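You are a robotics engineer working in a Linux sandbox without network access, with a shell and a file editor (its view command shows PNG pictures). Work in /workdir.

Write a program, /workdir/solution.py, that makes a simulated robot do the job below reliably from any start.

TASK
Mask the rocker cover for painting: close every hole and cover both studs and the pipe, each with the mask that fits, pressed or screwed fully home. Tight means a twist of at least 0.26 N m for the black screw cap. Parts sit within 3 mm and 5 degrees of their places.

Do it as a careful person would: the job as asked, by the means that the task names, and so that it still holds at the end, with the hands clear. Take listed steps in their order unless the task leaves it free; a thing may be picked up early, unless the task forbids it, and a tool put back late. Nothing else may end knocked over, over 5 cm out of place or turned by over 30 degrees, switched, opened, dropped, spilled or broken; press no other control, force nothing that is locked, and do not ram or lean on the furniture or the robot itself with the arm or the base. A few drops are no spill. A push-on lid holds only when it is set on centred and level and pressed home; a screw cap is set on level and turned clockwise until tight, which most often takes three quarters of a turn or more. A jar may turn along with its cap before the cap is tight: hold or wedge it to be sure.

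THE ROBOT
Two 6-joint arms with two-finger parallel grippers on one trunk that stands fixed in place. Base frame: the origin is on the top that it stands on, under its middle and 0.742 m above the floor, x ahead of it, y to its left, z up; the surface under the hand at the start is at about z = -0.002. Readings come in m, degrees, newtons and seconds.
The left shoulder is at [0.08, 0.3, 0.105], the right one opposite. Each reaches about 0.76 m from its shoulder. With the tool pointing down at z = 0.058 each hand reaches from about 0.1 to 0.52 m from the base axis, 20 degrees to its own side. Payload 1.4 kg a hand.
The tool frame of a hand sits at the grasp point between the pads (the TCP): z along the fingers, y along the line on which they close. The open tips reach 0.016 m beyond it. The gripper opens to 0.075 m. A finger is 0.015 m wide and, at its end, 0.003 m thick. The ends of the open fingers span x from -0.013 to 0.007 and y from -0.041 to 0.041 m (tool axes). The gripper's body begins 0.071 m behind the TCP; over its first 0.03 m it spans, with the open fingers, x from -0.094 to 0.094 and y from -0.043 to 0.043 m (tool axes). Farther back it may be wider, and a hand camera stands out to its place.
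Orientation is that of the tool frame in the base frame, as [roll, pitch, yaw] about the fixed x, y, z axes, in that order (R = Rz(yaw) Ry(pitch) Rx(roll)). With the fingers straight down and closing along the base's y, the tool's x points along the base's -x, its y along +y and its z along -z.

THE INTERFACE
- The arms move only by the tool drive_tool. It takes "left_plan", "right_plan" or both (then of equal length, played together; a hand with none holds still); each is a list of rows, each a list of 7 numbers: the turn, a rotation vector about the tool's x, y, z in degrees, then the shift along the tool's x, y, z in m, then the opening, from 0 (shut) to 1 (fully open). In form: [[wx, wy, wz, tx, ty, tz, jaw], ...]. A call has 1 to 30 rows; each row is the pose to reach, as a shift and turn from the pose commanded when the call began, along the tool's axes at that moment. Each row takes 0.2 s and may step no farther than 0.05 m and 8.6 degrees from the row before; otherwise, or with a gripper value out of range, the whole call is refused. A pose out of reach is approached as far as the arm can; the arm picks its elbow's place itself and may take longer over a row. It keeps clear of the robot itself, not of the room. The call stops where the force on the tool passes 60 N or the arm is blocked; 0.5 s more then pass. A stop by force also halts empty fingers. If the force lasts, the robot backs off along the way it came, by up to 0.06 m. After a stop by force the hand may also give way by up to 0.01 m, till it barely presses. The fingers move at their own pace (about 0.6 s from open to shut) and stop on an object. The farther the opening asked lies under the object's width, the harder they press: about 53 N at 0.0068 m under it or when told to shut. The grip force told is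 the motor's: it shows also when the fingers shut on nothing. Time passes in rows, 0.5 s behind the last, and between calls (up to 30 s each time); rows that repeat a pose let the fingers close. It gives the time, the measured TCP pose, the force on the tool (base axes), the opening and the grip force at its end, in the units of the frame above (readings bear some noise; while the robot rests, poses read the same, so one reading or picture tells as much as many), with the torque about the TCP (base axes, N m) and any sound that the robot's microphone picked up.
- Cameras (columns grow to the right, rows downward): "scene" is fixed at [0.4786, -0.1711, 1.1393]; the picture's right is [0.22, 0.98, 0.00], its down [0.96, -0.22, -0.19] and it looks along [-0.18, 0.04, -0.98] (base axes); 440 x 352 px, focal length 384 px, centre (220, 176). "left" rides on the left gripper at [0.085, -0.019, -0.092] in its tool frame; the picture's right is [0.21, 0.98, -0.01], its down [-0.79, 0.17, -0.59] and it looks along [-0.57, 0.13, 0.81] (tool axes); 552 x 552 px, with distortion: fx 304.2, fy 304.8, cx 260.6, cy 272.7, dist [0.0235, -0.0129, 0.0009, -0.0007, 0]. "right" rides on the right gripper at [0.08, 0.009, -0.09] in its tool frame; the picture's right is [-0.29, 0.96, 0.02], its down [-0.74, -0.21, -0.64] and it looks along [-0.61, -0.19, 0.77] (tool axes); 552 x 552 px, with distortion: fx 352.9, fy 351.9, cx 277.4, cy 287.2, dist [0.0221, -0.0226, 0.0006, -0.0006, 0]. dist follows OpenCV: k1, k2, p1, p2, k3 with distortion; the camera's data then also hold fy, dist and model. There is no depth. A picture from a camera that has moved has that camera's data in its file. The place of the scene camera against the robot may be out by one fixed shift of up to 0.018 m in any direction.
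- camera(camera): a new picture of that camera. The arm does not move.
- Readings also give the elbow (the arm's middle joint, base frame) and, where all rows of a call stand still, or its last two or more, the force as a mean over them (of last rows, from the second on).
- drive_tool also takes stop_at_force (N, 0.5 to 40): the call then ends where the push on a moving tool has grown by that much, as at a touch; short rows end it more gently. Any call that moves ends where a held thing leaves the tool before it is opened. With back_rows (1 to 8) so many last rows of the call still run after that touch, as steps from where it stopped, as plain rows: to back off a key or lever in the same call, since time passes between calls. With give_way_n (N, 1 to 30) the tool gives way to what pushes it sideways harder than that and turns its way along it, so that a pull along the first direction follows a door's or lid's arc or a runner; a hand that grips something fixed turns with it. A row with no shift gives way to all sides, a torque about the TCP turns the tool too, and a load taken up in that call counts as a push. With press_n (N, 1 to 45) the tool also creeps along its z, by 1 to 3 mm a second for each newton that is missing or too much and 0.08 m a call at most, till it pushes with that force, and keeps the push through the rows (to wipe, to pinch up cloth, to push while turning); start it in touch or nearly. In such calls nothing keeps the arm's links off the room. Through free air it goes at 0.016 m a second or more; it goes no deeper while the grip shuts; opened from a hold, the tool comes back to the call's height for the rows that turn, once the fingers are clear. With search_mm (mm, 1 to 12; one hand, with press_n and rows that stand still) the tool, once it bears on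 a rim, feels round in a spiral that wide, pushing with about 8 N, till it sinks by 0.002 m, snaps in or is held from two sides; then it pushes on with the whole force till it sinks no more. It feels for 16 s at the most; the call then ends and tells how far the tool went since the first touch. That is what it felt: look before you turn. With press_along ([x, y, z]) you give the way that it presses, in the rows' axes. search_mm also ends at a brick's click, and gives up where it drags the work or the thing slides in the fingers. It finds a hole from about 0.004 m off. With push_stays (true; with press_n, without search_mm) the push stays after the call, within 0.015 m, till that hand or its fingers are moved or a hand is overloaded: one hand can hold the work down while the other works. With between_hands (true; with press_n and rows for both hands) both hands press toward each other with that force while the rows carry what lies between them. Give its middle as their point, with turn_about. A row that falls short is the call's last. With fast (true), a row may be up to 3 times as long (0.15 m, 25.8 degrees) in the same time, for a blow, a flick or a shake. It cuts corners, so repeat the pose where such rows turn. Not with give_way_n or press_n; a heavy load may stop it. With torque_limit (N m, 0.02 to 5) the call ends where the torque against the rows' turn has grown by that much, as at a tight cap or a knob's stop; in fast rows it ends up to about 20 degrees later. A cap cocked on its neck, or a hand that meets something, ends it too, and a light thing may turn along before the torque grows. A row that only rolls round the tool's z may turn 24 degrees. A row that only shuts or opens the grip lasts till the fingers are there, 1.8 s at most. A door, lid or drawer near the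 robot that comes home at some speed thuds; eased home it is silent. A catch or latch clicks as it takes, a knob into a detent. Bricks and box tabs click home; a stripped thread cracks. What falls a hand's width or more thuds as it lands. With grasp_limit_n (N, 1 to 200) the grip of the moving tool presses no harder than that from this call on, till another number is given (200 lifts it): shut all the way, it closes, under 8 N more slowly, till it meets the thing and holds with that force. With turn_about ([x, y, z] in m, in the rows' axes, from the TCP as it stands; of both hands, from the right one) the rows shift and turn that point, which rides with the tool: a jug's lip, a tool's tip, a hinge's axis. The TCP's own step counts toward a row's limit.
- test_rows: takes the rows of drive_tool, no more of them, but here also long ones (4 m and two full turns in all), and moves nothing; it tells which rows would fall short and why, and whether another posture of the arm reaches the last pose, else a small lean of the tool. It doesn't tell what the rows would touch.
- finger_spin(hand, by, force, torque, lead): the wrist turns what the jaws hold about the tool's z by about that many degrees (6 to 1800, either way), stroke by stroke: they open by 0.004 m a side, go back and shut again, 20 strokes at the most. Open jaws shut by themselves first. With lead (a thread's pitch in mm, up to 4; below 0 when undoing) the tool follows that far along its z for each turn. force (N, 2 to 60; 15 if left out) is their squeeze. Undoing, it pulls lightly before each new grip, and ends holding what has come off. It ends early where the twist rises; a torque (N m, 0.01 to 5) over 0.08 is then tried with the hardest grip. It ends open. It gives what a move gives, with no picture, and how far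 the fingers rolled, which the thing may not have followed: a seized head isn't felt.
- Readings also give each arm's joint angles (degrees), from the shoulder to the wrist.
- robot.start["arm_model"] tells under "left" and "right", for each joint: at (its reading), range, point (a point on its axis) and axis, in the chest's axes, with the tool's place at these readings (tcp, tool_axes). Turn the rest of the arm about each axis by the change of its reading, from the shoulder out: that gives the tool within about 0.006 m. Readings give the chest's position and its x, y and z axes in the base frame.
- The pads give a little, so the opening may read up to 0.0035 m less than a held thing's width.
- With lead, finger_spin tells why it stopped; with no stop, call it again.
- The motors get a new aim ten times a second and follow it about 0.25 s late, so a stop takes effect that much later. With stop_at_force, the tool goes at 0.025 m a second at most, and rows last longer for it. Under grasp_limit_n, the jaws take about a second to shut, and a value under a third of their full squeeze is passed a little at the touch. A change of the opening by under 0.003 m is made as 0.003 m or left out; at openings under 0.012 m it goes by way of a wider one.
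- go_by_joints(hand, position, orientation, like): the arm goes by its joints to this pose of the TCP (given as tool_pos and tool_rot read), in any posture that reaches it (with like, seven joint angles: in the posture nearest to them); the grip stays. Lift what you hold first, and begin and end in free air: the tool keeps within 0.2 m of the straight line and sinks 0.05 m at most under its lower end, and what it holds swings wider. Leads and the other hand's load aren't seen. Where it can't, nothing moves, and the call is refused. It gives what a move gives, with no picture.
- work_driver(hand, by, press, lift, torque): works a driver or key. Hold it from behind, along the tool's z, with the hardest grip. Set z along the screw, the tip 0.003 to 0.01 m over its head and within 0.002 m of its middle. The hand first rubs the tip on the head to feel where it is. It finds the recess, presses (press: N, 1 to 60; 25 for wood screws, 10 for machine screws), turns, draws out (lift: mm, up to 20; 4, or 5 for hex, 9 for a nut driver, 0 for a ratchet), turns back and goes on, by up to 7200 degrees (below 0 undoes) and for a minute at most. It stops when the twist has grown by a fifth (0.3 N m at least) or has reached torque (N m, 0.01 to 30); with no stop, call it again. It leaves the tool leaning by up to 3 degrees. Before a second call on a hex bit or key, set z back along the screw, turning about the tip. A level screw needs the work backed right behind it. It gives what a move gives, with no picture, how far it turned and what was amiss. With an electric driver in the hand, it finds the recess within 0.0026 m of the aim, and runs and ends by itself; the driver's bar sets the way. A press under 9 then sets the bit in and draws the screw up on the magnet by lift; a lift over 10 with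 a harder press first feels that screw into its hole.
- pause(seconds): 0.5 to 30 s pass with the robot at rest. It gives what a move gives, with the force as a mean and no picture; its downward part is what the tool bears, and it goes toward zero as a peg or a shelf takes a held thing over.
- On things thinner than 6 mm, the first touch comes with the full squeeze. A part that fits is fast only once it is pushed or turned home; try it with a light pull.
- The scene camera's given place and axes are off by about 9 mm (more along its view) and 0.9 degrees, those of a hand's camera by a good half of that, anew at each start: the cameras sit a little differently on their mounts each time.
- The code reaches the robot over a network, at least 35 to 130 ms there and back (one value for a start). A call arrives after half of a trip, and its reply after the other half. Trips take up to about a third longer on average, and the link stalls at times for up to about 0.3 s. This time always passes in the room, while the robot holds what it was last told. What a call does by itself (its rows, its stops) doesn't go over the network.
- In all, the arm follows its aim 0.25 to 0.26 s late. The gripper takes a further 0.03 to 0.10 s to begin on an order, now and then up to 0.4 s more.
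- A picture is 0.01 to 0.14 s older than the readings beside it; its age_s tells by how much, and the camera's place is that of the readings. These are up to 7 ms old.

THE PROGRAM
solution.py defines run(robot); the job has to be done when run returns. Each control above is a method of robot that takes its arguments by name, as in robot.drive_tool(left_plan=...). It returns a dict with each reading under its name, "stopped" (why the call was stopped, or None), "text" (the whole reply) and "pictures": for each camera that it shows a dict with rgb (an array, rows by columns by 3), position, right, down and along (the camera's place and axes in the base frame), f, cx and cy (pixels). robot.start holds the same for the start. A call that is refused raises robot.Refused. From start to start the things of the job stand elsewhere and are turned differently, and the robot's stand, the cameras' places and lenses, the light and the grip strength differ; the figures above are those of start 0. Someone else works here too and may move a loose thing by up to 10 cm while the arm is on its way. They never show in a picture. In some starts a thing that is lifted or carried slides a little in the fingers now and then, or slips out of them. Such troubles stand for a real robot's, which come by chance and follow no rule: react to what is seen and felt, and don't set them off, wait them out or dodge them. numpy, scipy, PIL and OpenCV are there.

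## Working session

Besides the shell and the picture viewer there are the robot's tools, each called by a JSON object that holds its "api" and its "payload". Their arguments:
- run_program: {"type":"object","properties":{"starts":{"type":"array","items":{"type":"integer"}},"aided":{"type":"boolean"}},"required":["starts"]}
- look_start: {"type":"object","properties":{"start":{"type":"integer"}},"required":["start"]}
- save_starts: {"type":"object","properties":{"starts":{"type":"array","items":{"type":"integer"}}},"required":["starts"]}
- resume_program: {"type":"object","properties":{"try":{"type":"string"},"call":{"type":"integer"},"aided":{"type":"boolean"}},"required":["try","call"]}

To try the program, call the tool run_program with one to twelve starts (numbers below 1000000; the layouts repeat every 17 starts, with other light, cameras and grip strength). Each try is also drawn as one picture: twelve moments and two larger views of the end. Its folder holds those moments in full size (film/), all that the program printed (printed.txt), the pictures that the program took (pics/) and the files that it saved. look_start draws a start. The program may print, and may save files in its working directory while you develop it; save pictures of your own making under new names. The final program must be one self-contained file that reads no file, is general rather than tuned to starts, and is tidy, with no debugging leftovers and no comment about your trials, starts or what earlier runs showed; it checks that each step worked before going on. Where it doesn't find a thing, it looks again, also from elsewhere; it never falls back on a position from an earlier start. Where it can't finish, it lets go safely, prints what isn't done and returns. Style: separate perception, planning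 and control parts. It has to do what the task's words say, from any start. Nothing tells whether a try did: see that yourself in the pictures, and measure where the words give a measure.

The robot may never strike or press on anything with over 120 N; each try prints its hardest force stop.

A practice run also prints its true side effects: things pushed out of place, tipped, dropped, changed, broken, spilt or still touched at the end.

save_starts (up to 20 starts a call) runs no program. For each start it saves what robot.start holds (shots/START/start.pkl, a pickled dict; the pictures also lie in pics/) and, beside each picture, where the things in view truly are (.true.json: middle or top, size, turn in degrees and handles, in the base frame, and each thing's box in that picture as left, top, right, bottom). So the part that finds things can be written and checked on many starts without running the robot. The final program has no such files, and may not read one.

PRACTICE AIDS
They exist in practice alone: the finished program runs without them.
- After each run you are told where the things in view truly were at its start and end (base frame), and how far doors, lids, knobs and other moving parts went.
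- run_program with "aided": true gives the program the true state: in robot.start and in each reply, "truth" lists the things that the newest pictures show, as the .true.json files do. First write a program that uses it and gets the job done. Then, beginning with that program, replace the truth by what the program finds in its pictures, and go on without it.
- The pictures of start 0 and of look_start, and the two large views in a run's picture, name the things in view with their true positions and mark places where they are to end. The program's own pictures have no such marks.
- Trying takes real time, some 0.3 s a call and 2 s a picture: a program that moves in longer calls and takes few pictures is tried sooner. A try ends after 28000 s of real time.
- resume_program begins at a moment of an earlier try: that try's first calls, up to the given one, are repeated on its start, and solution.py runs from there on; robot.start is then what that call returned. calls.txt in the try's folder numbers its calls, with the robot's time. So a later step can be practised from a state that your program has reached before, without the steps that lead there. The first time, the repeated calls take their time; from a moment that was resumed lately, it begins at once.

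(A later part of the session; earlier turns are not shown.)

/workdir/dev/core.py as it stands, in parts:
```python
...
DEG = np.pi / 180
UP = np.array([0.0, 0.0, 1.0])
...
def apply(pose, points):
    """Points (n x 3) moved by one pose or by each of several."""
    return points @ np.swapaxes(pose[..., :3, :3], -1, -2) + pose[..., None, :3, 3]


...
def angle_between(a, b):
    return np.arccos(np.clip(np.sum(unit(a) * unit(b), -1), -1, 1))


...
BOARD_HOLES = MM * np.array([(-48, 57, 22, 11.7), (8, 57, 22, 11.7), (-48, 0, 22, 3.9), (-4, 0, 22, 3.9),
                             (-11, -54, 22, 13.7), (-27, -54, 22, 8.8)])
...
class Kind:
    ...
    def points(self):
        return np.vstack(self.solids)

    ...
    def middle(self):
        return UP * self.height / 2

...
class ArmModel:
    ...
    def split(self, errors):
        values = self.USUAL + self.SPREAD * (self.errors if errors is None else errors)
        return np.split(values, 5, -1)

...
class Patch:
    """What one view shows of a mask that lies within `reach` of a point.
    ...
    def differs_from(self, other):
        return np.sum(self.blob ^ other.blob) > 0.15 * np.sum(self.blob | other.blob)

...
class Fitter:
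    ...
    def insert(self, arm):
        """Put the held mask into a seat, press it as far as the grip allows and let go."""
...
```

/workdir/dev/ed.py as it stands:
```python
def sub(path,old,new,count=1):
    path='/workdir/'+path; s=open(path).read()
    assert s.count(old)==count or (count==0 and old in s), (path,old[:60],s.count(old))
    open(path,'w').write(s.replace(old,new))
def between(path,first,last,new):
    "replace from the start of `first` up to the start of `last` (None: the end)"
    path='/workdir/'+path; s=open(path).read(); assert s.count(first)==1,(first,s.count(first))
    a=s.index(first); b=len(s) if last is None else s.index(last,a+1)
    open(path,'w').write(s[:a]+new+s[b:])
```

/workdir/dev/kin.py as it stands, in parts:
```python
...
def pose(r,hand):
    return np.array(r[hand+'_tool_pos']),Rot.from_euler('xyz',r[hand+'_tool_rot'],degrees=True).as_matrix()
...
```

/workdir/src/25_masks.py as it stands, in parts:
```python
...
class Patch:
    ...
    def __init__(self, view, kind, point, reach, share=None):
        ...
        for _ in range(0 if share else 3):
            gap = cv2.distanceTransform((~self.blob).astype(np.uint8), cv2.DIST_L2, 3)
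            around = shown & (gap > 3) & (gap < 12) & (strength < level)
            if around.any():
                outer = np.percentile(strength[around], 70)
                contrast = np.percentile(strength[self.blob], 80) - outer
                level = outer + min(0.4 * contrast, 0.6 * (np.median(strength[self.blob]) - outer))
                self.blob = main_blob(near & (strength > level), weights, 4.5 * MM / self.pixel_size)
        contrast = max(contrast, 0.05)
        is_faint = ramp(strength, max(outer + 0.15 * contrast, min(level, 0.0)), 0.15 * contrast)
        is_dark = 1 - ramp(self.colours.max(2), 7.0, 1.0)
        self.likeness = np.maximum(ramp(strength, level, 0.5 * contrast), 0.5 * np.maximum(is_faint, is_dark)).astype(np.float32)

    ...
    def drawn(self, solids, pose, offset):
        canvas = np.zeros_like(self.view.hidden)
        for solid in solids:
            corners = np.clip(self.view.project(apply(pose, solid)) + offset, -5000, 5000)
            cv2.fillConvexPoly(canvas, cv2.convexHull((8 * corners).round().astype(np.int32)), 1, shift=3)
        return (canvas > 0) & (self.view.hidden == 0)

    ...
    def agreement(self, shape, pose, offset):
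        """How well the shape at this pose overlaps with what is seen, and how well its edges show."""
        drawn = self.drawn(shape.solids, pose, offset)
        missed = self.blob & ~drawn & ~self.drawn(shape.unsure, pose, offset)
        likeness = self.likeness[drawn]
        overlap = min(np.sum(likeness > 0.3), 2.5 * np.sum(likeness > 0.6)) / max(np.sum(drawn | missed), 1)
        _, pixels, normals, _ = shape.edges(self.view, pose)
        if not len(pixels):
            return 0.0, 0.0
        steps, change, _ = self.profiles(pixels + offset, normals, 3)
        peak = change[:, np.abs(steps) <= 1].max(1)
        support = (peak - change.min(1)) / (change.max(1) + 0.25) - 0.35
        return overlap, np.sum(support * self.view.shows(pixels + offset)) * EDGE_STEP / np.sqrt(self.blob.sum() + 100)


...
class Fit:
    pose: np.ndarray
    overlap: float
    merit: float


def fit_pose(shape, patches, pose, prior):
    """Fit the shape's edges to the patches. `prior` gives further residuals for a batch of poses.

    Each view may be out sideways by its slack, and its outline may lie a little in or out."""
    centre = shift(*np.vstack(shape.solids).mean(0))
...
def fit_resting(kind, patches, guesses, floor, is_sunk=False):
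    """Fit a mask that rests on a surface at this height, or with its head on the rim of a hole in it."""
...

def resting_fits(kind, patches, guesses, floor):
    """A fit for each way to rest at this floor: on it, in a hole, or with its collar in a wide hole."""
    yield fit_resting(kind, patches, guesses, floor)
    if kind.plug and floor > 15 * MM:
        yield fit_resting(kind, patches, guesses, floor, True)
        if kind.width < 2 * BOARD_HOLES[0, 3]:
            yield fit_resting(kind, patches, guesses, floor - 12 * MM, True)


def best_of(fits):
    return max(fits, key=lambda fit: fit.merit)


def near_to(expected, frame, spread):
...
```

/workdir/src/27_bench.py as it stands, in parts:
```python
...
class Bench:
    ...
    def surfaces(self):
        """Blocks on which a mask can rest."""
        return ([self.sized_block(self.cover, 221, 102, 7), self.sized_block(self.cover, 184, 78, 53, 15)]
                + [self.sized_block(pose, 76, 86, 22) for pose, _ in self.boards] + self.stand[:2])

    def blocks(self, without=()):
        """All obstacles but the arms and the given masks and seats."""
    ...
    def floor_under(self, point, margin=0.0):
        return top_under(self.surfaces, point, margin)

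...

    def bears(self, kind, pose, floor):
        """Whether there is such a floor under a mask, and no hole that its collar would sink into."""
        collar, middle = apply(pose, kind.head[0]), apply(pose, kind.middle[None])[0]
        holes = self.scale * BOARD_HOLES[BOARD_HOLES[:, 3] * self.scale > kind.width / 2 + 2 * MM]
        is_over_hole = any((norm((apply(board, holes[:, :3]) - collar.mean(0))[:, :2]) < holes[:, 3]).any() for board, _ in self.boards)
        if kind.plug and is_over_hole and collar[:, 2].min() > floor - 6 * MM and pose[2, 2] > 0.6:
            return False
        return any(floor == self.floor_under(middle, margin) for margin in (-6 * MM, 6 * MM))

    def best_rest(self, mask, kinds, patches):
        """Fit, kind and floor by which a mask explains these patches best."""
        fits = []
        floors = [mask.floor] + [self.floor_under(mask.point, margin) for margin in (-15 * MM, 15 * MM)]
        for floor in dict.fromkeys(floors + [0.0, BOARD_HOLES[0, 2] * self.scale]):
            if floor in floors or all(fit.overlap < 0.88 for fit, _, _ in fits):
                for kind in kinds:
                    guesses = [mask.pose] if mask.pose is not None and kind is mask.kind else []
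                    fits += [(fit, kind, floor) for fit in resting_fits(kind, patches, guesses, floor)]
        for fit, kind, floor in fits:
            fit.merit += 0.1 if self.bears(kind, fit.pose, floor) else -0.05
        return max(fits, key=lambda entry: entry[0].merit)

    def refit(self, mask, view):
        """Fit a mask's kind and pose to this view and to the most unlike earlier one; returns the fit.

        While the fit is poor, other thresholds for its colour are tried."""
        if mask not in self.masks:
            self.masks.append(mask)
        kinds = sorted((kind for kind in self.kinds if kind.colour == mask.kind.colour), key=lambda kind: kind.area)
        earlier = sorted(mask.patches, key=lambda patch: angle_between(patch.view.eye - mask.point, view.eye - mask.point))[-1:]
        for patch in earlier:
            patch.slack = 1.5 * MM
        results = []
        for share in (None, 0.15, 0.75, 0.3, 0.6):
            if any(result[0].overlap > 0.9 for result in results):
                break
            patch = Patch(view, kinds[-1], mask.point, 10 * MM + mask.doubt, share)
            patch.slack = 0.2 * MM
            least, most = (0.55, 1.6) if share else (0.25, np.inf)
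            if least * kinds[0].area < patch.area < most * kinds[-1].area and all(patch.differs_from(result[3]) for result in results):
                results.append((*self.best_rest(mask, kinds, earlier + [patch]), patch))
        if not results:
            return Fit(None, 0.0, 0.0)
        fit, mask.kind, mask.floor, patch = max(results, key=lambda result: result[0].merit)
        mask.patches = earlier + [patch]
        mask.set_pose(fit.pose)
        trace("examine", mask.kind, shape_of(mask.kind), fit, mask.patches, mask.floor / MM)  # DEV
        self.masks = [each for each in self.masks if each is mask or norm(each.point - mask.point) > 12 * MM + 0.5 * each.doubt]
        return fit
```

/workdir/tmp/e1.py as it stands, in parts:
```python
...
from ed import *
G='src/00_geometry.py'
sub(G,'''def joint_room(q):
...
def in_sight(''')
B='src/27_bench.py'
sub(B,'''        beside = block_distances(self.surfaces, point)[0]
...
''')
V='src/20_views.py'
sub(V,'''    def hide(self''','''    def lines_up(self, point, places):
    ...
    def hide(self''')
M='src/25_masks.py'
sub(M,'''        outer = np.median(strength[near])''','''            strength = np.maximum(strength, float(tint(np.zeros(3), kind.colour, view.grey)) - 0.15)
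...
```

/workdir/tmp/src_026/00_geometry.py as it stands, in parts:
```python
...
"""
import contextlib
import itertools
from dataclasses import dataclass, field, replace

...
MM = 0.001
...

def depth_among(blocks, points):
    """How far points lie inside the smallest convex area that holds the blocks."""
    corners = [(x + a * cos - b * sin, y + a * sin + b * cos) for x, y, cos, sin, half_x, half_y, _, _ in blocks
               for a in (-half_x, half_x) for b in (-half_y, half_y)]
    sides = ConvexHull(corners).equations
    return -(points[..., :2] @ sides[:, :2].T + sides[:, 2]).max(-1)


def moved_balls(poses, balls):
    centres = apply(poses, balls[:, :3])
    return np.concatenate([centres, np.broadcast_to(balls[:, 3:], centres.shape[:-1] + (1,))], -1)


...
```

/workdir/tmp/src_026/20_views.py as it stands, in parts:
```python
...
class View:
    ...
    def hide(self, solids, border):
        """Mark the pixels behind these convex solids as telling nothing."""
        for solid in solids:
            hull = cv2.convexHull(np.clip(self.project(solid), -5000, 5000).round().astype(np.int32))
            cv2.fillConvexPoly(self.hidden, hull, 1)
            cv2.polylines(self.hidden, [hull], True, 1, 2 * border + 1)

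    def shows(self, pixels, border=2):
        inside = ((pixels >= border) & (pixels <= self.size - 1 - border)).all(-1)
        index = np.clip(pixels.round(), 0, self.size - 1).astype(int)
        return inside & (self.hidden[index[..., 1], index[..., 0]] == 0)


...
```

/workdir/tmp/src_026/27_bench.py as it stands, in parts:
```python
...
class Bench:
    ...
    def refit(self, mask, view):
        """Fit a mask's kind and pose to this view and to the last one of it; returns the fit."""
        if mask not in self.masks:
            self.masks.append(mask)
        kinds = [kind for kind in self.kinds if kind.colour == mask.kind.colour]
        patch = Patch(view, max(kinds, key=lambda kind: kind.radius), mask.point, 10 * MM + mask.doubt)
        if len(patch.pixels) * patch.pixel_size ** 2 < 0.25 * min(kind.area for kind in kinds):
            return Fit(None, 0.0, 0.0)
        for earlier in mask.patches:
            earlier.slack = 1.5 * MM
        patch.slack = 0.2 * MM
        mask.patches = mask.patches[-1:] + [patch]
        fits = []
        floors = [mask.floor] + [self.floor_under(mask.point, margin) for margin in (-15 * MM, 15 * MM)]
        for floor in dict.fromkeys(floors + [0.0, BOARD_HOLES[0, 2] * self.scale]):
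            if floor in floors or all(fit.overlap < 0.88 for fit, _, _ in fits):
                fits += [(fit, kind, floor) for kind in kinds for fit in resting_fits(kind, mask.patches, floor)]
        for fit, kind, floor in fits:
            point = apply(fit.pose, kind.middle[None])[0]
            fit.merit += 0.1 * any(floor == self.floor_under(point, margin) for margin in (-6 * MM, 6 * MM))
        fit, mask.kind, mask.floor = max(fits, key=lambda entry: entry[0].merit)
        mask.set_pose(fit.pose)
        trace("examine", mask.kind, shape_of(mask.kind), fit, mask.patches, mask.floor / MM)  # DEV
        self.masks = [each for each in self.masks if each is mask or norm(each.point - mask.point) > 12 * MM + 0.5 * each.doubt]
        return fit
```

View /workdir/tmp/a.png

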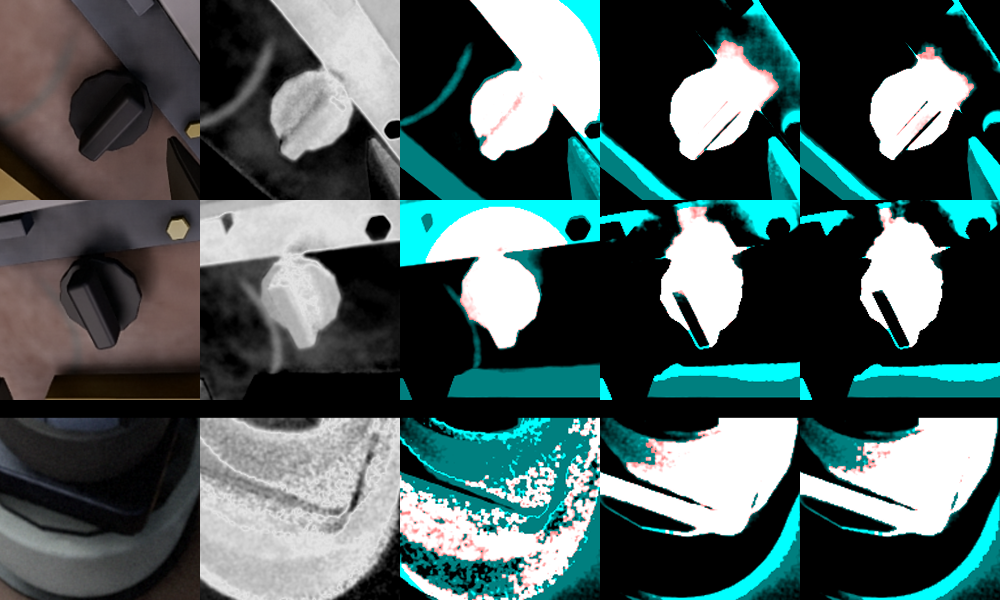

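```bash
cd /workdir && python3 - <<'E'
import sys; sys.path.insert(0,'dev')
from ed import *
between('src/00_geometry.py','def depth_among','def moved_balls','''def block_corners(blocks):
    return np.array([[(x + a * cos - b * sin, y + a * sin + b * cos, z)
                      for a, b, z in itertools.product((-half_x, half_x), (-half_y, half_y), (0, top))]
                     for x, y, cos, sin, half_x, half_y, top, _ in blocks])


def depth_among(blocks, points):
    """How far points lie inside the smallest convex area that holds the blocks."""
    sides = ConvexHull(np.vstack(block_corners(blocks))[:, :2]).equations
    return -(points[..., :2] @ sides[:, :2].T + sides[:, 2]).max(-1)


''')
sub('src/00_geometry.py','import contextlib\n','import contextlib\nimport copy\n')
sub('src/20_views.py','''    def shows(self''','''    def without(self, solids):
        view = copy.deepcopy(self)
        view.hide(solids, 3)
        return view

    def shows(self''')
sub('src/27_bench.py','''        results = []
        for share in (None, 0.15, 0.75, 0.3, 0.6):
            if any(result[0].overlap > 0.9 for result in results):
                break
            patch = Patch(view, kinds[-1], mask.point, 10 * MM + mask.doubt, share)
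            patch.slack = 0.2 * MM
            least, most = (0.55, 1.6) if share else (0.25, np.inf)
            if least * kinds[0].area < patch.area < most * kinds[-1].area and all(patch.differs_from(result[3]) for result in results):
                results.append((*self.best_rest(mask, kinds, earlier + [patch]), patch))
''','''        results = []
        for patch in self.readings(mask, view, kinds):
            patch.slack = 0.2 * MM
            if all(patch.differs_from(result[3]) for result in results):
                results.append((*self.best_rest(mask, kinds, earlier + [patch]), patch))
                if results[-1][0].overlap > 0.9:
                    break
''')
sub('src/27_bench.py','''    def refit(self, mask, view):
        """Fit a mask's kind and pose to this view and to the most unlike earlier one; returns the fit.

        While the fit is poor, other thresholds for its colour are tried."""
''','''    def readings(self, mask, view, kinds):
        """Ways to tell a mask from its surround: as usual, without the dark fixtures, and by other thresholds."""
        def patches(view, shares, least, most):
            for share in shares:
                patch = Patch(view, kinds[-1], mask.point, 10 * MM + mask.doubt, share)
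                if least * kinds[0].area < patch.area < most * kinds[-1].area:
                    yield patch

        yield from patches(view, [None], 0.25, np.inf)
        if mask.kind.colour == "black":
            yield from patches(view.without(block_corners(self.surfaces[:1] + self.stand[:2])), [None], 0.7, 2.4)
        yield from patches(view, [0.15, 0.75, 0.3, 0.6], 0.55, 2.4)

    def refit(self, mask, view):
        """Fit a mask's kind and pose to this view and to the most unlike earlier one; returns the fit."""
''')
E
sh dev/build.sh; export OMP_NUM_THREADS=1; python3 dev/refit.py 026_4 examine 77 104 135 141 142 143 132 133 134 136 137 138 139 140
```

```text
026_4 77 examine black tilt 3/0 ov 0.97/1.59 [-1.8 -0.9 -0.3]
026_4 104 examine black tilt 3/0 ov 0.96/1.46 [-1.5  0.2 -0.6]
026_4 132 examine black tilt 11/0 ov 0.31/0.42 [436.9   3.8   1.2]
026_4 133 examine black tilt 169/0 ov 0.43/0.51 [-260.9  597.    22.5]
026_4 134 examine black tilt 23/0 ov 0.34/0.45 [441.9 -50.2   2.2]
026_4 135 examine black tilt 4/0 ov 0.96/1.61 [-2.   0.8  0.5]
026_4 136 examine black tilt 117/0 ov 0.35/0.50 [ 259.7 1054.6    2.9]
026_4 137 examine black tilt 32/0 ov 0.38/0.57 [-324.3  404.9    3.2]
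026_4 138 examine black tilt 31/0 ov 0.62/0.87 [-156.1  836.     0.7]
026_4 139 examine black tilt 94/0 ov 0.37/0.36 [-41.6  71.3  11.4]
026_4 140 examine black tilt 130/0 ov 0.40/0.62 [-251.5  111.3   25.3]
026_4 141 examine black tilt 121/0 ov 0.73/0.46 [-128.3  114.1    1.3]
026_4 141 examine black tilt 3/0 ov 0.96/1.60 [-2.2  1.  -0.3]
026_4 142 examine black tilt 97/0 ov 0.60/0.65 [-45.8  54.1  65.1]
026_4 143 examine black tilt 3/0 ov 0.97/1.46 [-2.6  1.   0.2]
cpu 47
```

```bash
cd /workdir && export OMP_NUM_THREADS=1; (timeout 570 python3 -u dev/refit.py 026_0,026_4,026_7,026_8,026_9 held,seated > tmp/r1.txt & timeout 570 python3 -u dev/refit.py 026_10,026_11,026_14,026_16 held,seated > tmp/r2.txt; wait); cut -c1-150 tmp/r1.txt tmp/r2.txt
```

```text
026_0 3 held black tilt 3/0 ov 0.73/0.94 [ 0.1 -0.6  0.2]
026_0 4 held black tilt 4/4 ov 0.77/0.97 [ 0.4 -0.6 -0.2]
026_0 5 held black tilt 5/4 ov 0.74/0.97 [ 0.2 -0.5 -0.1]
026_0 61 seated green tilt 11/0 ov 0.94/1.23 [-1.7 -0.9  0.1]
026_4 20 held blue tilt 0/1 ov 0.92/1.23 [ 0.  -1.5 -4.6]
026_4 21 held blue tilt 1/0 ov 0.96/1.29 [ 2.1  0.4 -4.3]
026_4 27 held blue tilt 65/118 ov 0.00/-0.73 [ 70.5 126.1  83.4]
026_4 35 held blue tilt 0/1 ov 0.98/1.24 [ 2.  -2.1 -4.1]
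026_4 62 held green tilt 1/0 ov 0.00/-0.10 [-5.5  1.9 42.9]
026_4 66 held black tilt 48/0 ov 0.10/-0.35 [ -4.9 102.7  95.8]
026_7 6 held black tilt 2/3 ov 0.67/0.96 [-0.4 -0.6 -0.8]
026_7 7 held black tilt 1/1 ov 0.72/1.05 [-0.3 -0.9 -1.3]
026_7 8 held black tilt 2/1 ov 0.72/1.04 [-1.  -0.7 -1. ]
026_7 9 held black tilt 2/0 ov 0.75/1.12 [-1.4 -1.  -0.3]
026_7 37 held blue tilt 1/1 ov 0.75/0.97 [ 1.1 -2.5 -2. ]
026_7 49 held red tilt 1/1 ov 0.50/0.62 [-0.5  0.9  0.9]
026_7 102 held yellow tilt 57/51 ov 0.00/-0.13 [2.4 0.2 0.2]
026_7 114 held yellow tilt 69/67 ov 0.00/0.06 [2.6 0.9 0.8]
026_8 90 held yellow tilt 2/2 ov 0.94/1.13 [2.7 1.8 4.1]
026_8 103 held black tilt 1/3 ov 0.64/0.90 [ 0.5 -1.   0.6]
026_8 104 held black tilt 5/4 ov 0.74/1.01 [ 0.6 -1.2 -0.7]
026_8 105 held black tilt 4/4 ov 0.76/1.07 [ 0.4 -1.9  0.2]
026_8 106 held black tilt 1/0 ov 0.75/1.12 [ 0.4 -1.5 -2.9]
026_8 112 seated black tilt 2/0 ov 0.63/1.08 [ 0.9 -1.2 -0.1]
026_8 130 held orange tilt 2/2 ov 0.51/0.77 [-0.7  0.5 -0.2]
026_9 63 held yellow tilt 105/104 ov 0.75/1.02 [ 0.9 -1.8 -1.2]
026_9 90 held black tilt 1/2 ov 0.73/1.02 [ 0.8  0.7 -1. ]
026_9 108 held yellow tilt 2/2 ov 0.98/1.15 [ 0.5 -0.4 -4.8]
026_9 116 held yellow tilt 65/59 ov 0.97/1.26 [ 1.8  0.4 -3.9]
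held black screw cap 22 median [ 0.39 -0.59 -0.3   0.65  0.76  1.09] mad [1.1 0.7 0.9 1.7]
seated black screw cap 26 median [ 0.06 -0.14 -1.25  1.78  0.86  1.31] mad [1.2 0.8 0.5 0.3]
held blue bung 80 median [ 0.32 -0.3  -1.12  0.25  0.95  1.26] mad [1.8 1.1 2.  1.1]
seated blue bung 20 median [-0.23  0.05 -0.53  0.89  0.98  1.45] mad [1.2 0.4 0.4 0.4]
held orange sensor mask 22 median [-0.17  0.47 -0.25 -0.43  0.96  1.3 ] mad [1.6 0.8 0.9 0.7]
seated orange sensor mask 7 median [-0.15 -0.38 -0.52  0.5   0.97  1.46] mad [0.5 0.2 0.7 0.2]
held red pipe cap 22 median [-0.44  0.4   0.24  0.2   0.97  1.22] mad [1.3 0.8 0.6 0.6]
seated red pipe cap 15 median [-0.26 -0.38 -0.2   0.56  0.96  1.41] mad [0.7 0.7 0.8 0.2]
held green stud cap 45 median [ 0.06 -0.23 -0.26  0.28  0.96  1.14] mad [1.8 0.9 1.3 0.7]
seated green stud cap 30 median [-0.57 -0.32 -0.31  2.    0.96  1.35] mad [1.  0.4 0.6 2.6]
held yellow bung 119 median [ 0.3  -0.11 -0.67 -0.02  0.95  1.21] mad [1.5 1.2 1.  1.3]
seated yellow bung 20 median [-0.21 -0.13 -0.63  1.1   0.96  1.31] mad [1.1 1.  0.9 0.9]
cpu 87
026_10 25 held blue tilt 68/69 ov 0.73/1.11 [ 0.5 -2.6 -0.4]
026_10 97 held yellow tilt 90/90 ov 0.70/0.97 [-0.5  0.3 -0.6]
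026_10 111 held black tilt 1/1 ov 0.77/0.99 [-1.3  0.8 -0.2]
026_11 11 held black tilt 1/1 ov 0.66/0.94 [ 0.2 -1.4  0.4]
026_11 12 held black tilt 2/0 ov 0.64/0.91 [-0.3 -1.6 -0.3]
026_11 13 held black tilt 2/0 ov 0.63/0.91 [-0.7 -1.5 -0. ]
026_11 14 held black tilt 2/0 ov 0.71/1.01 [-0.5 -1.5 -0.7]
026_11 15 seated black tilt 1/0 ov 0.78/1.29 [-0.5 -1.7 -1.2]
026_11 129 held yellow tilt 38/39 ov 0.70/0.92 [ 0.2 -0.1  0.8]
026_14 3 held black tilt 0/0 ov 0.56/0.81 [ 0.5  0.8 -0.7]
026_14 4 held black tilt 1/1 ov 0.72/0.99 [ 0.1  1.3 -1.3]
026_14 5 held black tilt 1/0 ov 0.60/0.85 [-0.1  0.5 -0.2]
026_14 6 held black tilt 1/0 ov 0.77/1.03 [-0.2  1.8 -3.4]
026_14 7 seated black tilt 3/0 ov 0.77/1.16 [-1.   0.6 -1.8]
026_14 9 seated black tilt 2/0 ov 0.78/1.24 [ 0.4  0.9 -1.5]
026_14 10 seated black tilt 2/0 ov 0.79/1.27 [ 0.4  0.9 -1. ]
026_14 12 seated black tilt 2/0 ov 0.80/1.24 [ 0.4  0.9 -1.1]
026_14 85 held yellow tilt 102/98 ov 0.40/0.57 [ 2.5  3.  -2.6]
026_14 107 held yellow tilt 60/59 ov 0.39/0.61 [ 1.3  0.6 -0.1]
026_14 119 held yellow tilt 98/100 ov 0.61/0.82 [-0.1  0.6 -0.6]
026_16 6 held black tilt 4/1 ov 0.78/1.10 [-1.4  0.1 -0.3]
026_16 7 held black tilt 4/1 ov 0.76/1.08 [-0.9  0.2  0.3]
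026_16 8 held black tilt 3/0 ov 0.77/1.12 [-0.2  0.7 -0.1]
026_16 9 seated black tilt 2/0 ov 0.78/1.24 [ 0.   0.2 -0.7]
026_16 10 seated black tilt 1/0 ov 0.76/1.22 [-0.1  0.4 -0.9]
026_16 79 held yellow tilt 97/96 ov 0.97/1.37 [-1.1 -1.9 -4.6]
026_16 80 held yellow tilt 96/95 ov 0.78/1.08 [-0.   5.3 -1.3]
held blue bung 49 median [-0.05 -0.23  0.37 -0.05  0.94  1.28] mad [0.8 0.9 0.8 0.6]
seated blue bung 16 median [-0.02 -0.04 -0.57  0.96  0.98  1.45] mad [0.8 0.6 0.2 0.2]
held orange sensor mask 17 median [ 0.12  0.79 -0.25  0.17  0.96  1.31] mad [1.1 0.5 1.2 0.9]
seated orange sensor mask 4 median [-0.21  0.19  0.32  0.67  0.96  1.49] mad [0.2 0.8 0.5 0.2]
held red pipe cap 19 median [-0.57  0.75  0.16  0.15  0.97  1.24] mad [1.4 1.1 0.8 1.2]
seated red pipe cap 10 median [-0.16  0.61 -0.47  0.5   0.97  1.42] mad [0.5 0.6 0.2 0.3]
held green stud cap 31 median [ 0.12  0.12 -0.29  0.12  0.96  1.16] mad [0.9 0.9 0.6 0.4]
seated green stud cap 14 median [-0.19  0.26 -0.03  0.24  0.95  1.36] mad [0.3 0.5 0.3 0.2]
held yellow bung 112 median [ 0.27 -0.03 -1.   -0.17  0.95  1.22] mad [0.8 1.1 1.1 0.9]
seated yellow bung 18 median [-0.16  0.45 -0.56  1.53  0.94  1.3 ] mad [0.7 0.9 0.7 0.8]
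held black screw cap 20 median [-0.44  0.29 -0.03  1.71  0.77  1.04] mad [0.7 0.7 0.5 1.3]
seated black screw cap 29 median [-0.46  0.19 -1.02  1.68  0.85  1.27] mad [0.4 0.7 0.3 0.5]
cpu 66
```

```bash
cd /workdir && export OMP_NUM_THREADS=1; (timeout 570 python3 -u dev/refit.py 026_0,026_7,026_8,026_9 examine > tmp/r1.txt & timeout 570 python3 -u dev/refit.py 026_10,026_11,026_14,026_16 examine > tmp/r2.txt; wait); cut -c1-150 tmp/r1.txt tmp/r2.txt
```

```text
026_0 73 examine yellow tilt 116/113 ov 0.93/1.49 [-4.  -1.8  4.5]
026_0 107 examine yellow tilt 1/2 ov 0.98/1.37 [ 8.1 -5.8 -8.4]
026_7 0 examine black tilt 120/0 ov 0.36/0.41 [547.9  56.3   3.3]
026_7 1 examine black tilt 18/0 ov 0.69/0.53 [100.7  88.7  25.8]
026_7 2 examine black tilt 15/0 ov 0.91/1.23 [4.6 6.1 3.1]
026_7 85 examine yellow tilt 86/99 ov 0.88/1.42 [-2.5 -2.2  0.9]
026_8 0 examine black tilt 107/0 ov 0.24/0.34 [440.7 127.8   7.1]
026_9 110 examine yellow tilt 77/99 ov 0.96/1.46 [ 2.  -2.9 -2. ]
examine black screw cap 12 median [ 3.15 -1.03  0.29  2.36  0.94  1.49] mad [2.2 1.5 1.1 1.8]
examine blue bung 32 median [-0.66  0.04  0.98  0.29  0.97  1.54] mad [2.2 1.3 0.9 0.1]
examine orange sensor mask 17 median [-2.13 -1.36  1.01 -0.13  0.97  1.58] mad [1.9 1.5 0.5 0.4]
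examine red pipe cap 8 median [-1.63  0.41  1.01  0.66  0.98  1.59] mad [2.9 0.2 1.3 0.1]
examine green stud cap 16 median [-0.04  0.15  0.19  0.52  0.96  1.55] mad [3.4 0.8 0.6 0.3]
examine yellow bung 42 median [ 0.36 -1.29 -0.95 -0.05  0.96  1.42] mad [2.2 1.4 1.1 1.7]
cpu 131
026_10 0 examine black tilt 52/0 ov 0.14/0.20 [ 146.8 1126.8    5. ]
026_10 1 examine black tilt 67/0 ov 0.55/0.49 [46.6 95.9 62.4]
026_10 8 examine black tilt 17/0 ov 0.81/0.83 [254.7 755.7   3.1]
23 nothing
026_10 106 examine black tilt 89/0 ov 0.62/0.52 [ 128.4 1082.1   22.8]
026_10 107 examine black tilt 34/0 ov 0.17/0.20 [ 146.3 1113.5    4.5]
026_11 0 examine black tilt 122/0 ov 0.32/0.54 [587.6  11.5   2.4]
026_11 1 examine black tilt 69/0 ov 0.30/0.44 [566.3  94.4   6. ]
026_11 43 examine orange tilt 164/19 ov 0.98/1.37 [-1.8 -1.1  1. ]
026_11 86 examine yellow tilt 78/99 ov 0.92/1.38 [-1.  -0.5  0.1]
109 nothing
120 nothing
026_14 68 examine green tilt 115/0 ov 0.52/0.57 [42.7 29.9  1.6]
68 nothing
026_14 83 examine yellow tilt 103/99 ov 0.92/1.35 [-0.8  3.8 -4.4]
026_16 0 examine black tilt 112/0 ov 0.23/0.24 [ 549.  -114.6    8.3]
026_16 1 examine black tilt 20/0 ov 0.31/0.45 [558.4 -43.2   5. ]
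026_16 112 examine yellow tilt 83/99 ov 0.74/1.01 [ 5.9  0.8 -0.6]
026_16 113 examine yellow tilt 98/99 ov 0.73/1.07 [ 3.4  0.4 -2.4]
026_16 114 examine yellow tilt 98/99 ov 0.74/1.11 [ 4.   0.7 -3. ]
examine black screw cap 17 median [46.56  0.54  2.42 16.89  0.81  0.83] mad [73.6 16.4  3.2 22.2]
examine blue bung 36 median [-0.36 -0.34  0.64  0.41  0.96  1.55] mad [0.9 1.  0.6 0.3]
examine orange sensor mask 11 median [-0.27  1.2   1.17 -0.54  0.98  1.58] mad [2.1 1.3 1.3 0.5]
examine red pipe cap 8 median [-1.28 -0.98  0.29  0.42  0.98  1.58] mad [1.  0.6 0.9 0.3]
examine green stud cap 17 median [ 0.19 -0.06  0.36  0.45  0.94  1.53] mad [1.9 1.6 0.5 0.3]
examine yellow bung 62 median [-0.66  0.17 -0.67  0.4   0.94  1.42] mad [1.9 1.5 1.  0.9]
cpu 133
```

```bash
cd /workdir && export OMP_NUM_THREADS=1; cat > dev/two.py <<'E'
# two.py RUN:TAG:n,n ... -> tmp/a.png: fits above, segmentations below
import sys,subprocess,cv2,numpy as np
rows=[]
for p in ([],['-p']):
    ims=[]
    for a in sys.argv[1:]:
        r,t,n=a.split(':'); o=subprocess.run(['python3','/workdir/dev/refit.py',r,t,*n.split(','),*p],capture_output=True,text=True)
        if not p: print(''.join(l+'\n' for l in (o.stdout+o.stderr).split('\n') if l and not l.startswith('cpu')),end='')
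        ims.append(cv2.imread('/workdir/tmp/a.png'))
    rows.append(np.hstack(ims))
im=np.vstack(rows); z=min(1,1400/im.shape[1]); cv2.imwrite('/workdir/tmp/a.png',cv2.resize(im,None,fx=z,fy=z,interpolation=cv2.INTER_AREA))
E
python3 dev/two.py 026_7:held:49,102,114 026_14:held:85,107 026_8:held:130 026_0:examine:107 026_16:examine:113; grep "#10[78] " runs/026_start0/trace.txt
```

```text
026_7 49 held red tilt 1/1 ov 0.50/0.62 [-0.5  0.9  0.9]
026_7 102 held yellow tilt 57/51 ov 0.00/-0.13 [2.4 0.2 0.2]
026_7 114 held yellow tilt 69/67 ov 0.00/0.06 [2.6 0.9 0.8]
026_14 85 held yellow tilt 102/98 ov 0.40/0.57 [ 2.5  3.  -2.6]
026_14 107 held yellow tilt 60/59 ov 0.39/0.61 [ 1.3  0.6 -0.1]
026_8 130 held orange tilt 2/2 ov 0.51/0.77 [-0.7  0.5 -0.2]
026_0 107 examine yellow tilt 1/2 ov 0.98/1.37 [ 8.1 -5.8 -8.4]
026_16 113 examine yellow tilt 98/99 ov 0.73/1.07 [ 3.4  0.4 -2.4]
[772 t1014] examine #107 yellow [451.8 -516.4 26.3] tilt 4 ov 0.95/1.41 23.7
[775 t1018] examine #108 yellow [452.2 -513.7 27.0] tilt 4 ov 0.94/1.45 23.7
```

View /workdir/tmp/a.png

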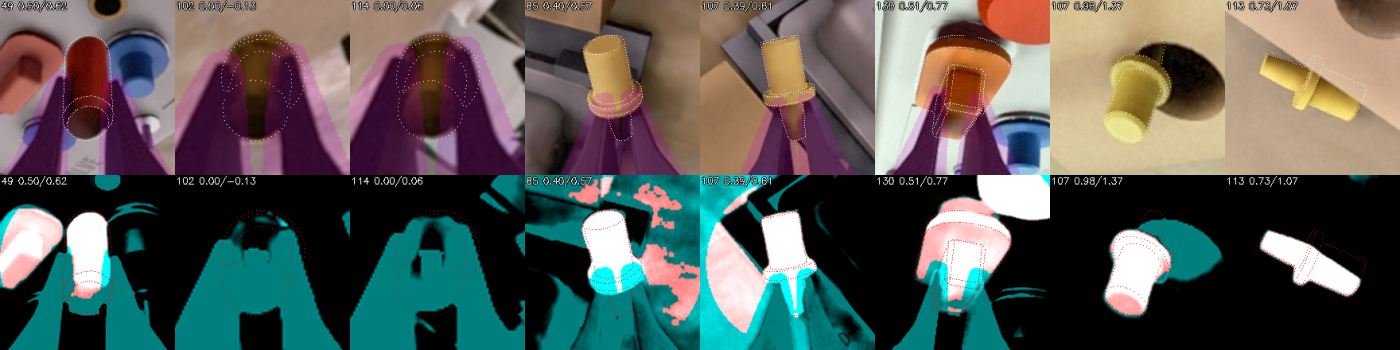

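```bash
cd /workdir && python3 - <<'E'
import sys; sys.path.insert(0,'dev')
from ed import *
between('src/27_bench.py','    def bears(self','    def best_rest','')
sub('src/27_bench.py','''            fit.merit += 0.1 if self.bears(kind, fit.pose, floor) else -0.05
''','''            point = apply(fit.pose, kind.middle[None])[0]
            fit.merit += 0.1 * any(floor == self.floor_under(point, margin) for margin in (-6 * MM, 6 * MM))
''')
between('src/25_masks.py','def resting_fits','def best_of','''def resting_fits(kind, patches, guesses, floor):
    """A fit for each way to rest at this floor: on it, upright in a hole, or leaning deep in a wide hole."""
    fits = [fit_resting(kind, patches, guesses, floor)]
    if kind.plug and floor > 15 * MM:
        fits.append(fit_resting(kind, patches, guesses, floor, True))
        if kind.width < 2 * BOARD_HOLES[0, 3]:
            fits.append(fit_resting(kind, patches, guesses, floor - 12 * MM, True))
            fits[1].merit -= 0.15 * (fits[1].tilt > 14 * DEG)
            fits[2].merit -= 0.15 * (fits[2].tilt < 25 * DEG)
    return fits


''')
sub('src/25_masks.py','''    merit: float

''','''    merit: float

    @property
    def tilt(self):
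        return angle_between(self.pose[:3, 2], UP)

''')
sub('src/25_masks.py','''        missed = self.blob & ~drawn & ~self.drawn(shape.unsure, pose, offset)
''','''        missed = np.isin(self.parts, np.unique(self.parts[drawn])) & self.blob & ~drawn & ~self.drawn(shape.unsure, pose, offset)
''')
sub('src/25_masks.py','''        contrast = max(contrast, 0.05)
''','''        self.parts = cv2.connectedComponents(self.blob.astype(np.uint8))[1]
        contrast = max(contrast, 0.05)
''')
E
sh dev/build.sh; export OMP_NUM_THREADS=1; (timeout 570 python3 -u dev/refit.py 026_0,026_7,026_8,024_8 examine,held > tmp/r1.txt & timeout 570 python3 -u dev/refit.py 026_10,026_11,026_14,026_16 examine,held > tmp/r2.txt; wait); cut -c1-150 tmp/r1.txt tmp/r2.txt | grep -v "held black"
```

```text
026_0 73 examine yellow tilt 116/113 ov 0.93/1.49 [-4.  -1.8  4.5]
026_7 0 examine black tilt 120/0 ov 0.36/0.42 [547.9  56.3   3.3]
026_7 1 examine black tilt 18/0 ov 0.69/0.58 [100.7  88.7  25.8]
026_7 2 examine black tilt 15/0 ov 0.91/1.23 [4.6 6.1 3.1]
026_7 85 examine yellow tilt 86/99 ov 0.88/1.42 [-2.5 -2.2  0.9]
026_7 102 held yellow tilt 57/51 ov 0.00/-0.13 [2.4 0.2 0.2]
026_7 114 held yellow tilt 69/67 ov 0.00/0.06 [2.6 0.9 0.8]
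026_8 0 examine black tilt 107/0 ov 0.25/0.34 [440.7 127.8   7.1]
026_8 90 held yellow tilt 2/2 ov 0.94/1.13 [2.7 1.8 4.1]
026_8 95 examine yellow tilt 19/41 ov 0.93/1.43 [ 9.4  5.7 18. ]
026_8 99 examine yellow tilt 25/41 ov 0.94/1.37 [ 2.4  3.5 13.3]
026_8 130 held orange tilt 2/2 ov 0.51/0.77 [-0.7  0.5 -0.2]
024_8 0 examine black tilt 106/0 ov 0.22/0.32 [438.1 130.7   8.1]
024_8 30 held red tilt 2/38 ov 0.94/1.06 [ 1.8 -1.1 -5.1]
024_8 31 held red tilt 29/38 ov 0.99/1.05 [-0.6 -1.2 -0.2]
024_8 103 examine yellow tilt 28/41 ov 0.99/1.33 [3.1 0.3 1.6]
024_8 104 examine yellow tilt 31/40 ov 0.93/1.37 [15.5  7.5 14.8]
024_8 105 examine yellow tilt 35/40 ov 0.91/1.36 [9.8 8.3 9.3]
examine black screw cap 13 median [ 4.36  0.32 -0.24  3.19  0.93  1.47] mad [3.8 3.4 2.9 2.2]
examine blue bung 32 median [-1.17 -0.74  1.22  0.34  0.97  1.54] mad [2.8 1.9 0.7 0.2]
held blue bung 58 median [ 0.1  -0.71 -0.71  0.23  0.95  1.26] mad [1.9 1.4 1.5 1. ]
examine orange sensor mask 20 median [-2.04 -1.78  0.99 -0.15  0.97  1.59] mad [1.2 0.9 0.2 0.3]
held orange sensor mask 9 median [-1.41 -0.06  0.14 -0.5   0.96  1.26] mad [1.9 0.7 1.  1.5]
examine red pipe cap 8 median [-2.07  0.48  1.42  0.64  0.97  1.59] mad [2.3 0.3 0.9 0.2]
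held red pipe cap 21 median [-0.27 -0.64  0.    0.3   0.97  1.2 ] mad [0.4 1.  0.8 0.9]
examine green stud cap 24 median [-0.14  0.19  0.17  0.36  0.96  1.57] mad [4.1 1.9 0.4 0.3]
held green stud cap 37 median [-0.68 -0.5   0.24  0.28  0.97  1.15] mad [1.8 0.8 1.  0.7]
examine yellow bung 45 median [ 0.67 -1.12 -0.9  -0.47  0.96  1.42] mad [2.6 1.4 1.4 2.6]
held yellow bung 101 median [ 0.12 -0.51 -0.67  0.01  0.96  1.19] mad [2.1 1.3 1.3 1.2]
cpu 211
026_10 0 examine black tilt 52/0 ov 0.15/0.22 [ 146.8 1126.8    5. ]
026_10 1 examine black tilt 67/0 ov 0.55/0.54 [46.6 95.9 62.4]
026_10 8 examine black tilt 17/0 ov 0.82/0.83 [254.7 755.7   3.1]
23 nothing
026_10 25 held blue tilt 68/69 ov 0.73/1.11 [ 0.5 -2.6 -0.4]
026_10 97 held yellow tilt 90/90 ov 0.70/0.97 [-0.5  0.3 -0.6]
026_10 106 examine black tilt 89/0 ov 0.62/0.57 [ 128.4 1082.1   22.8]
026_10 107 examine black tilt 46/0 ov 0.32/0.26 [ 137.6 1088.8   28.2]
026_11 0 examine black tilt 122/0 ov 0.32/0.55 [587.6  11.5   2.4]
026_11 1 examine black tilt 69/0 ov 0.30/0.44 [566.3  94.4   6. ]
026_11 43 examine orange tilt 164/19 ov 0.98/1.37 [-1.8 -1.1  1. ]
026_11 86 examine yellow tilt 78/99 ov 0.92/1.38 [-1.  -0.5  0.1]
109 nothing
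120 nothing
026_14 68 examine green tilt 96/0 ov 0.52/0.59 [45.1 31.1 -0.4]
68 nothing
026_14 83 examine yellow tilt 103/99 ov 0.92/1.35 [-0.8  3.8 -4.4]
026_14 85 held yellow tilt 102/98 ov 0.52/0.69 [ 2.5  3.  -2.6]
026_14 107 held yellow tilt 60/59 ov 0.41/0.63 [ 1.3  0.6 -0.1]
026_16 0 examine black tilt 112/0 ov 0.25/0.26 [ 549.  -114.6    8.3]
026_16 1 examine black tilt 20/0 ov 0.31/0.45 [558.4 -43.2   5. ]
026_16 79 held yellow tilt 97/96 ov 0.97/1.37 [-1.1 -1.9 -4.6]
026_16 112 examine yellow tilt 83/99 ov 0.74/1.01 [ 5.9  0.8 -0.6]
026_16 113 examine yellow tilt 98/99 ov 0.73/1.07 [ 3.4  0.4 -2.4]
026_16 114 examine yellow tilt 98/99 ov 0.74/1.11 [ 4.   0.7 -3. ]
examine black screw cap 17 median [46.56  0.54  2.42 16.89  0.82  0.83] mad [73.6 16.4  3.4 22.2]
examine blue bung 36 median [-0.36 -0.34  0.64  0.41  0.96  1.55] mad [0.9 1.  0.6 0.3]
held blue bung 49 median [-0.05 -0.23  0.37 -0.05  0.94  1.28] mad [0.8 0.9 0.8 0.6]
examine orange sensor mask 11 median [-0.27  1.2   1.17 -0.54  0.98  1.58] mad [2.1 1.3 1.3 0.5]
held orange sensor mask 17 median [ 0.12  0.79 -0.25  0.1   0.96  1.31] mad [1.1 0.5 1.2 1. ]
examine red pipe cap 8 median [-1.28 -0.98  0.29  0.42  0.98  1.58] mad [1.  0.6 0.9 0.3]
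held red pipe cap 19 median [-0.57  0.75  0.16  0.15  0.97  1.24] mad [1.4 1.1 0.8 1.2]
examine green stud cap 17 median [ 0.19 -0.06  0.2   0.45  0.94  1.53] mad [1.9 1.6 0.5 0.3]
held green stud cap 31 median [ 0.12  0.12 -0.29  0.12  0.96  1.16] mad [0.9 0.9 0.6 0.4]
examine yellow bung 62 median [-0.66  0.17 -0.67  0.4   0.94  1.42] mad [1.9 1.5 1.  0.9]
held yellow bung 112 median [ 0.27 -0.03 -1.   -0.17  0.95  1.22] mad [0.8 1.1 1.1 0.9]
cpu 197
```

```bash
cd /workdir && python3 - <<'E'
import sys; sys.path.insert(0,'dev')
from ed import *
sub('src/25_masks.py','''            fits[1].merit -= 0.15 * (fits[1].tilt > 14 * DEG)
            fits[2].merit -= 0.15 * (fits[2].tilt < 25 * DEG)
''','''            for fit, should_lean in zip(fits, (False, False, True)):
                fit.merit -= 0.15 * ((14 * DEG < fit.tilt < 55 * DEG) != should_lean)
''')
E
sh dev/build.sh; export OMP_NUM_THREADS=1; python3 dev/refit.py 026_8 examine 95 96 97 98 99 & python3 dev/refit.py 024_8 examine 102 103 104 105 106 130 131 132; wait; python3 dev/refit.py 026_0 examine 107 108; timeout 400 python3 dev/mc.py
```

```text
026_8 95 examine yellow tilt 39/41 ov 0.97/1.36 [ 3.2 -2.7 -1.1]
026_8 96 examine yellow tilt 38/41 ov 0.97/1.35 [ 3.  -1.8 -1.6]
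026_8 97 examine yellow tilt 39/41 ov 0.98/1.36 [ 2.8 -2.  -1.4]
026_8 98 examine yellow tilt 38/41 ov 0.98/1.37 [ 3.4 -2.  -1. ]
026_8 99 examine yellow tilt 39/41 ov 0.98/1.36 [ 2.6 -1.9 -1.5]
cpu 5
024_8 102 examine yellow tilt 37/41 ov 0.97/1.45 [ 4.7 -3.2 -1.8]
024_8 103 examine yellow tilt 28/41 ov 0.99/1.33 [3.1 0.3 1.6]
024_8 104 examine yellow tilt 39/40 ov 0.98/1.35 [ 4.   0.1 -2.7]
024_8 105 examine yellow tilt 39/40 ov 0.97/1.34 [ 3.3 -0.4 -2.4]
024_8 106 examine yellow tilt 38/40 ov 0.97/1.36 [ 3.1 -1.2 -2.9]
024_8 130 examine yellow tilt 38/42 ov 0.98/1.39 [ 3.9 -0.6 -2.1]
024_8 131 examine yellow tilt 38/42 ov 0.97/1.37 [ 4.6 -1.1 -2. ]
024_8 132 examine yellow tilt 37/42 ov 0.97/1.40 [ 4.4 -1.2 -1.5]
cpu 7
026_0 107 examine yellow tilt 4/2 ov 0.95/1.41 [ 0.7 -2.  -0.7]
026_0 108 examine yellow tilt 4/2 ov 0.94/1.45 [1.  0.7 0. ]
cpu 2
0 
1 yel[16, -28]t99: 17rT 6rF; yel[64, -40]t99: inf 4rF
2 
3 yel[47, 55]t99: 3lF 13lT; ora[59, 19]t30: inf
4 yel[53, -44]t99: 13rT 4rF
5 yel[56, -19]t99: 3rF 12rT; yel[63, -21]t99: 16rT 4rF
7 yel[46, -59]t99: 12rT 3rF
8 yel[44, -6]t99: 9rT 3rF
9 
10 
11 yel[52, -41]t99: 3rF 9rT; yel[10, 17]t99: 4rF 10lF
12 yel[28, -1]t99: 
13 yel[41, -62]t99: 3rF 9rT
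14 yel[46, 64]t99: 5lF 13lT
15 
16 ora[24, 28]t19: 14lT
6 
```

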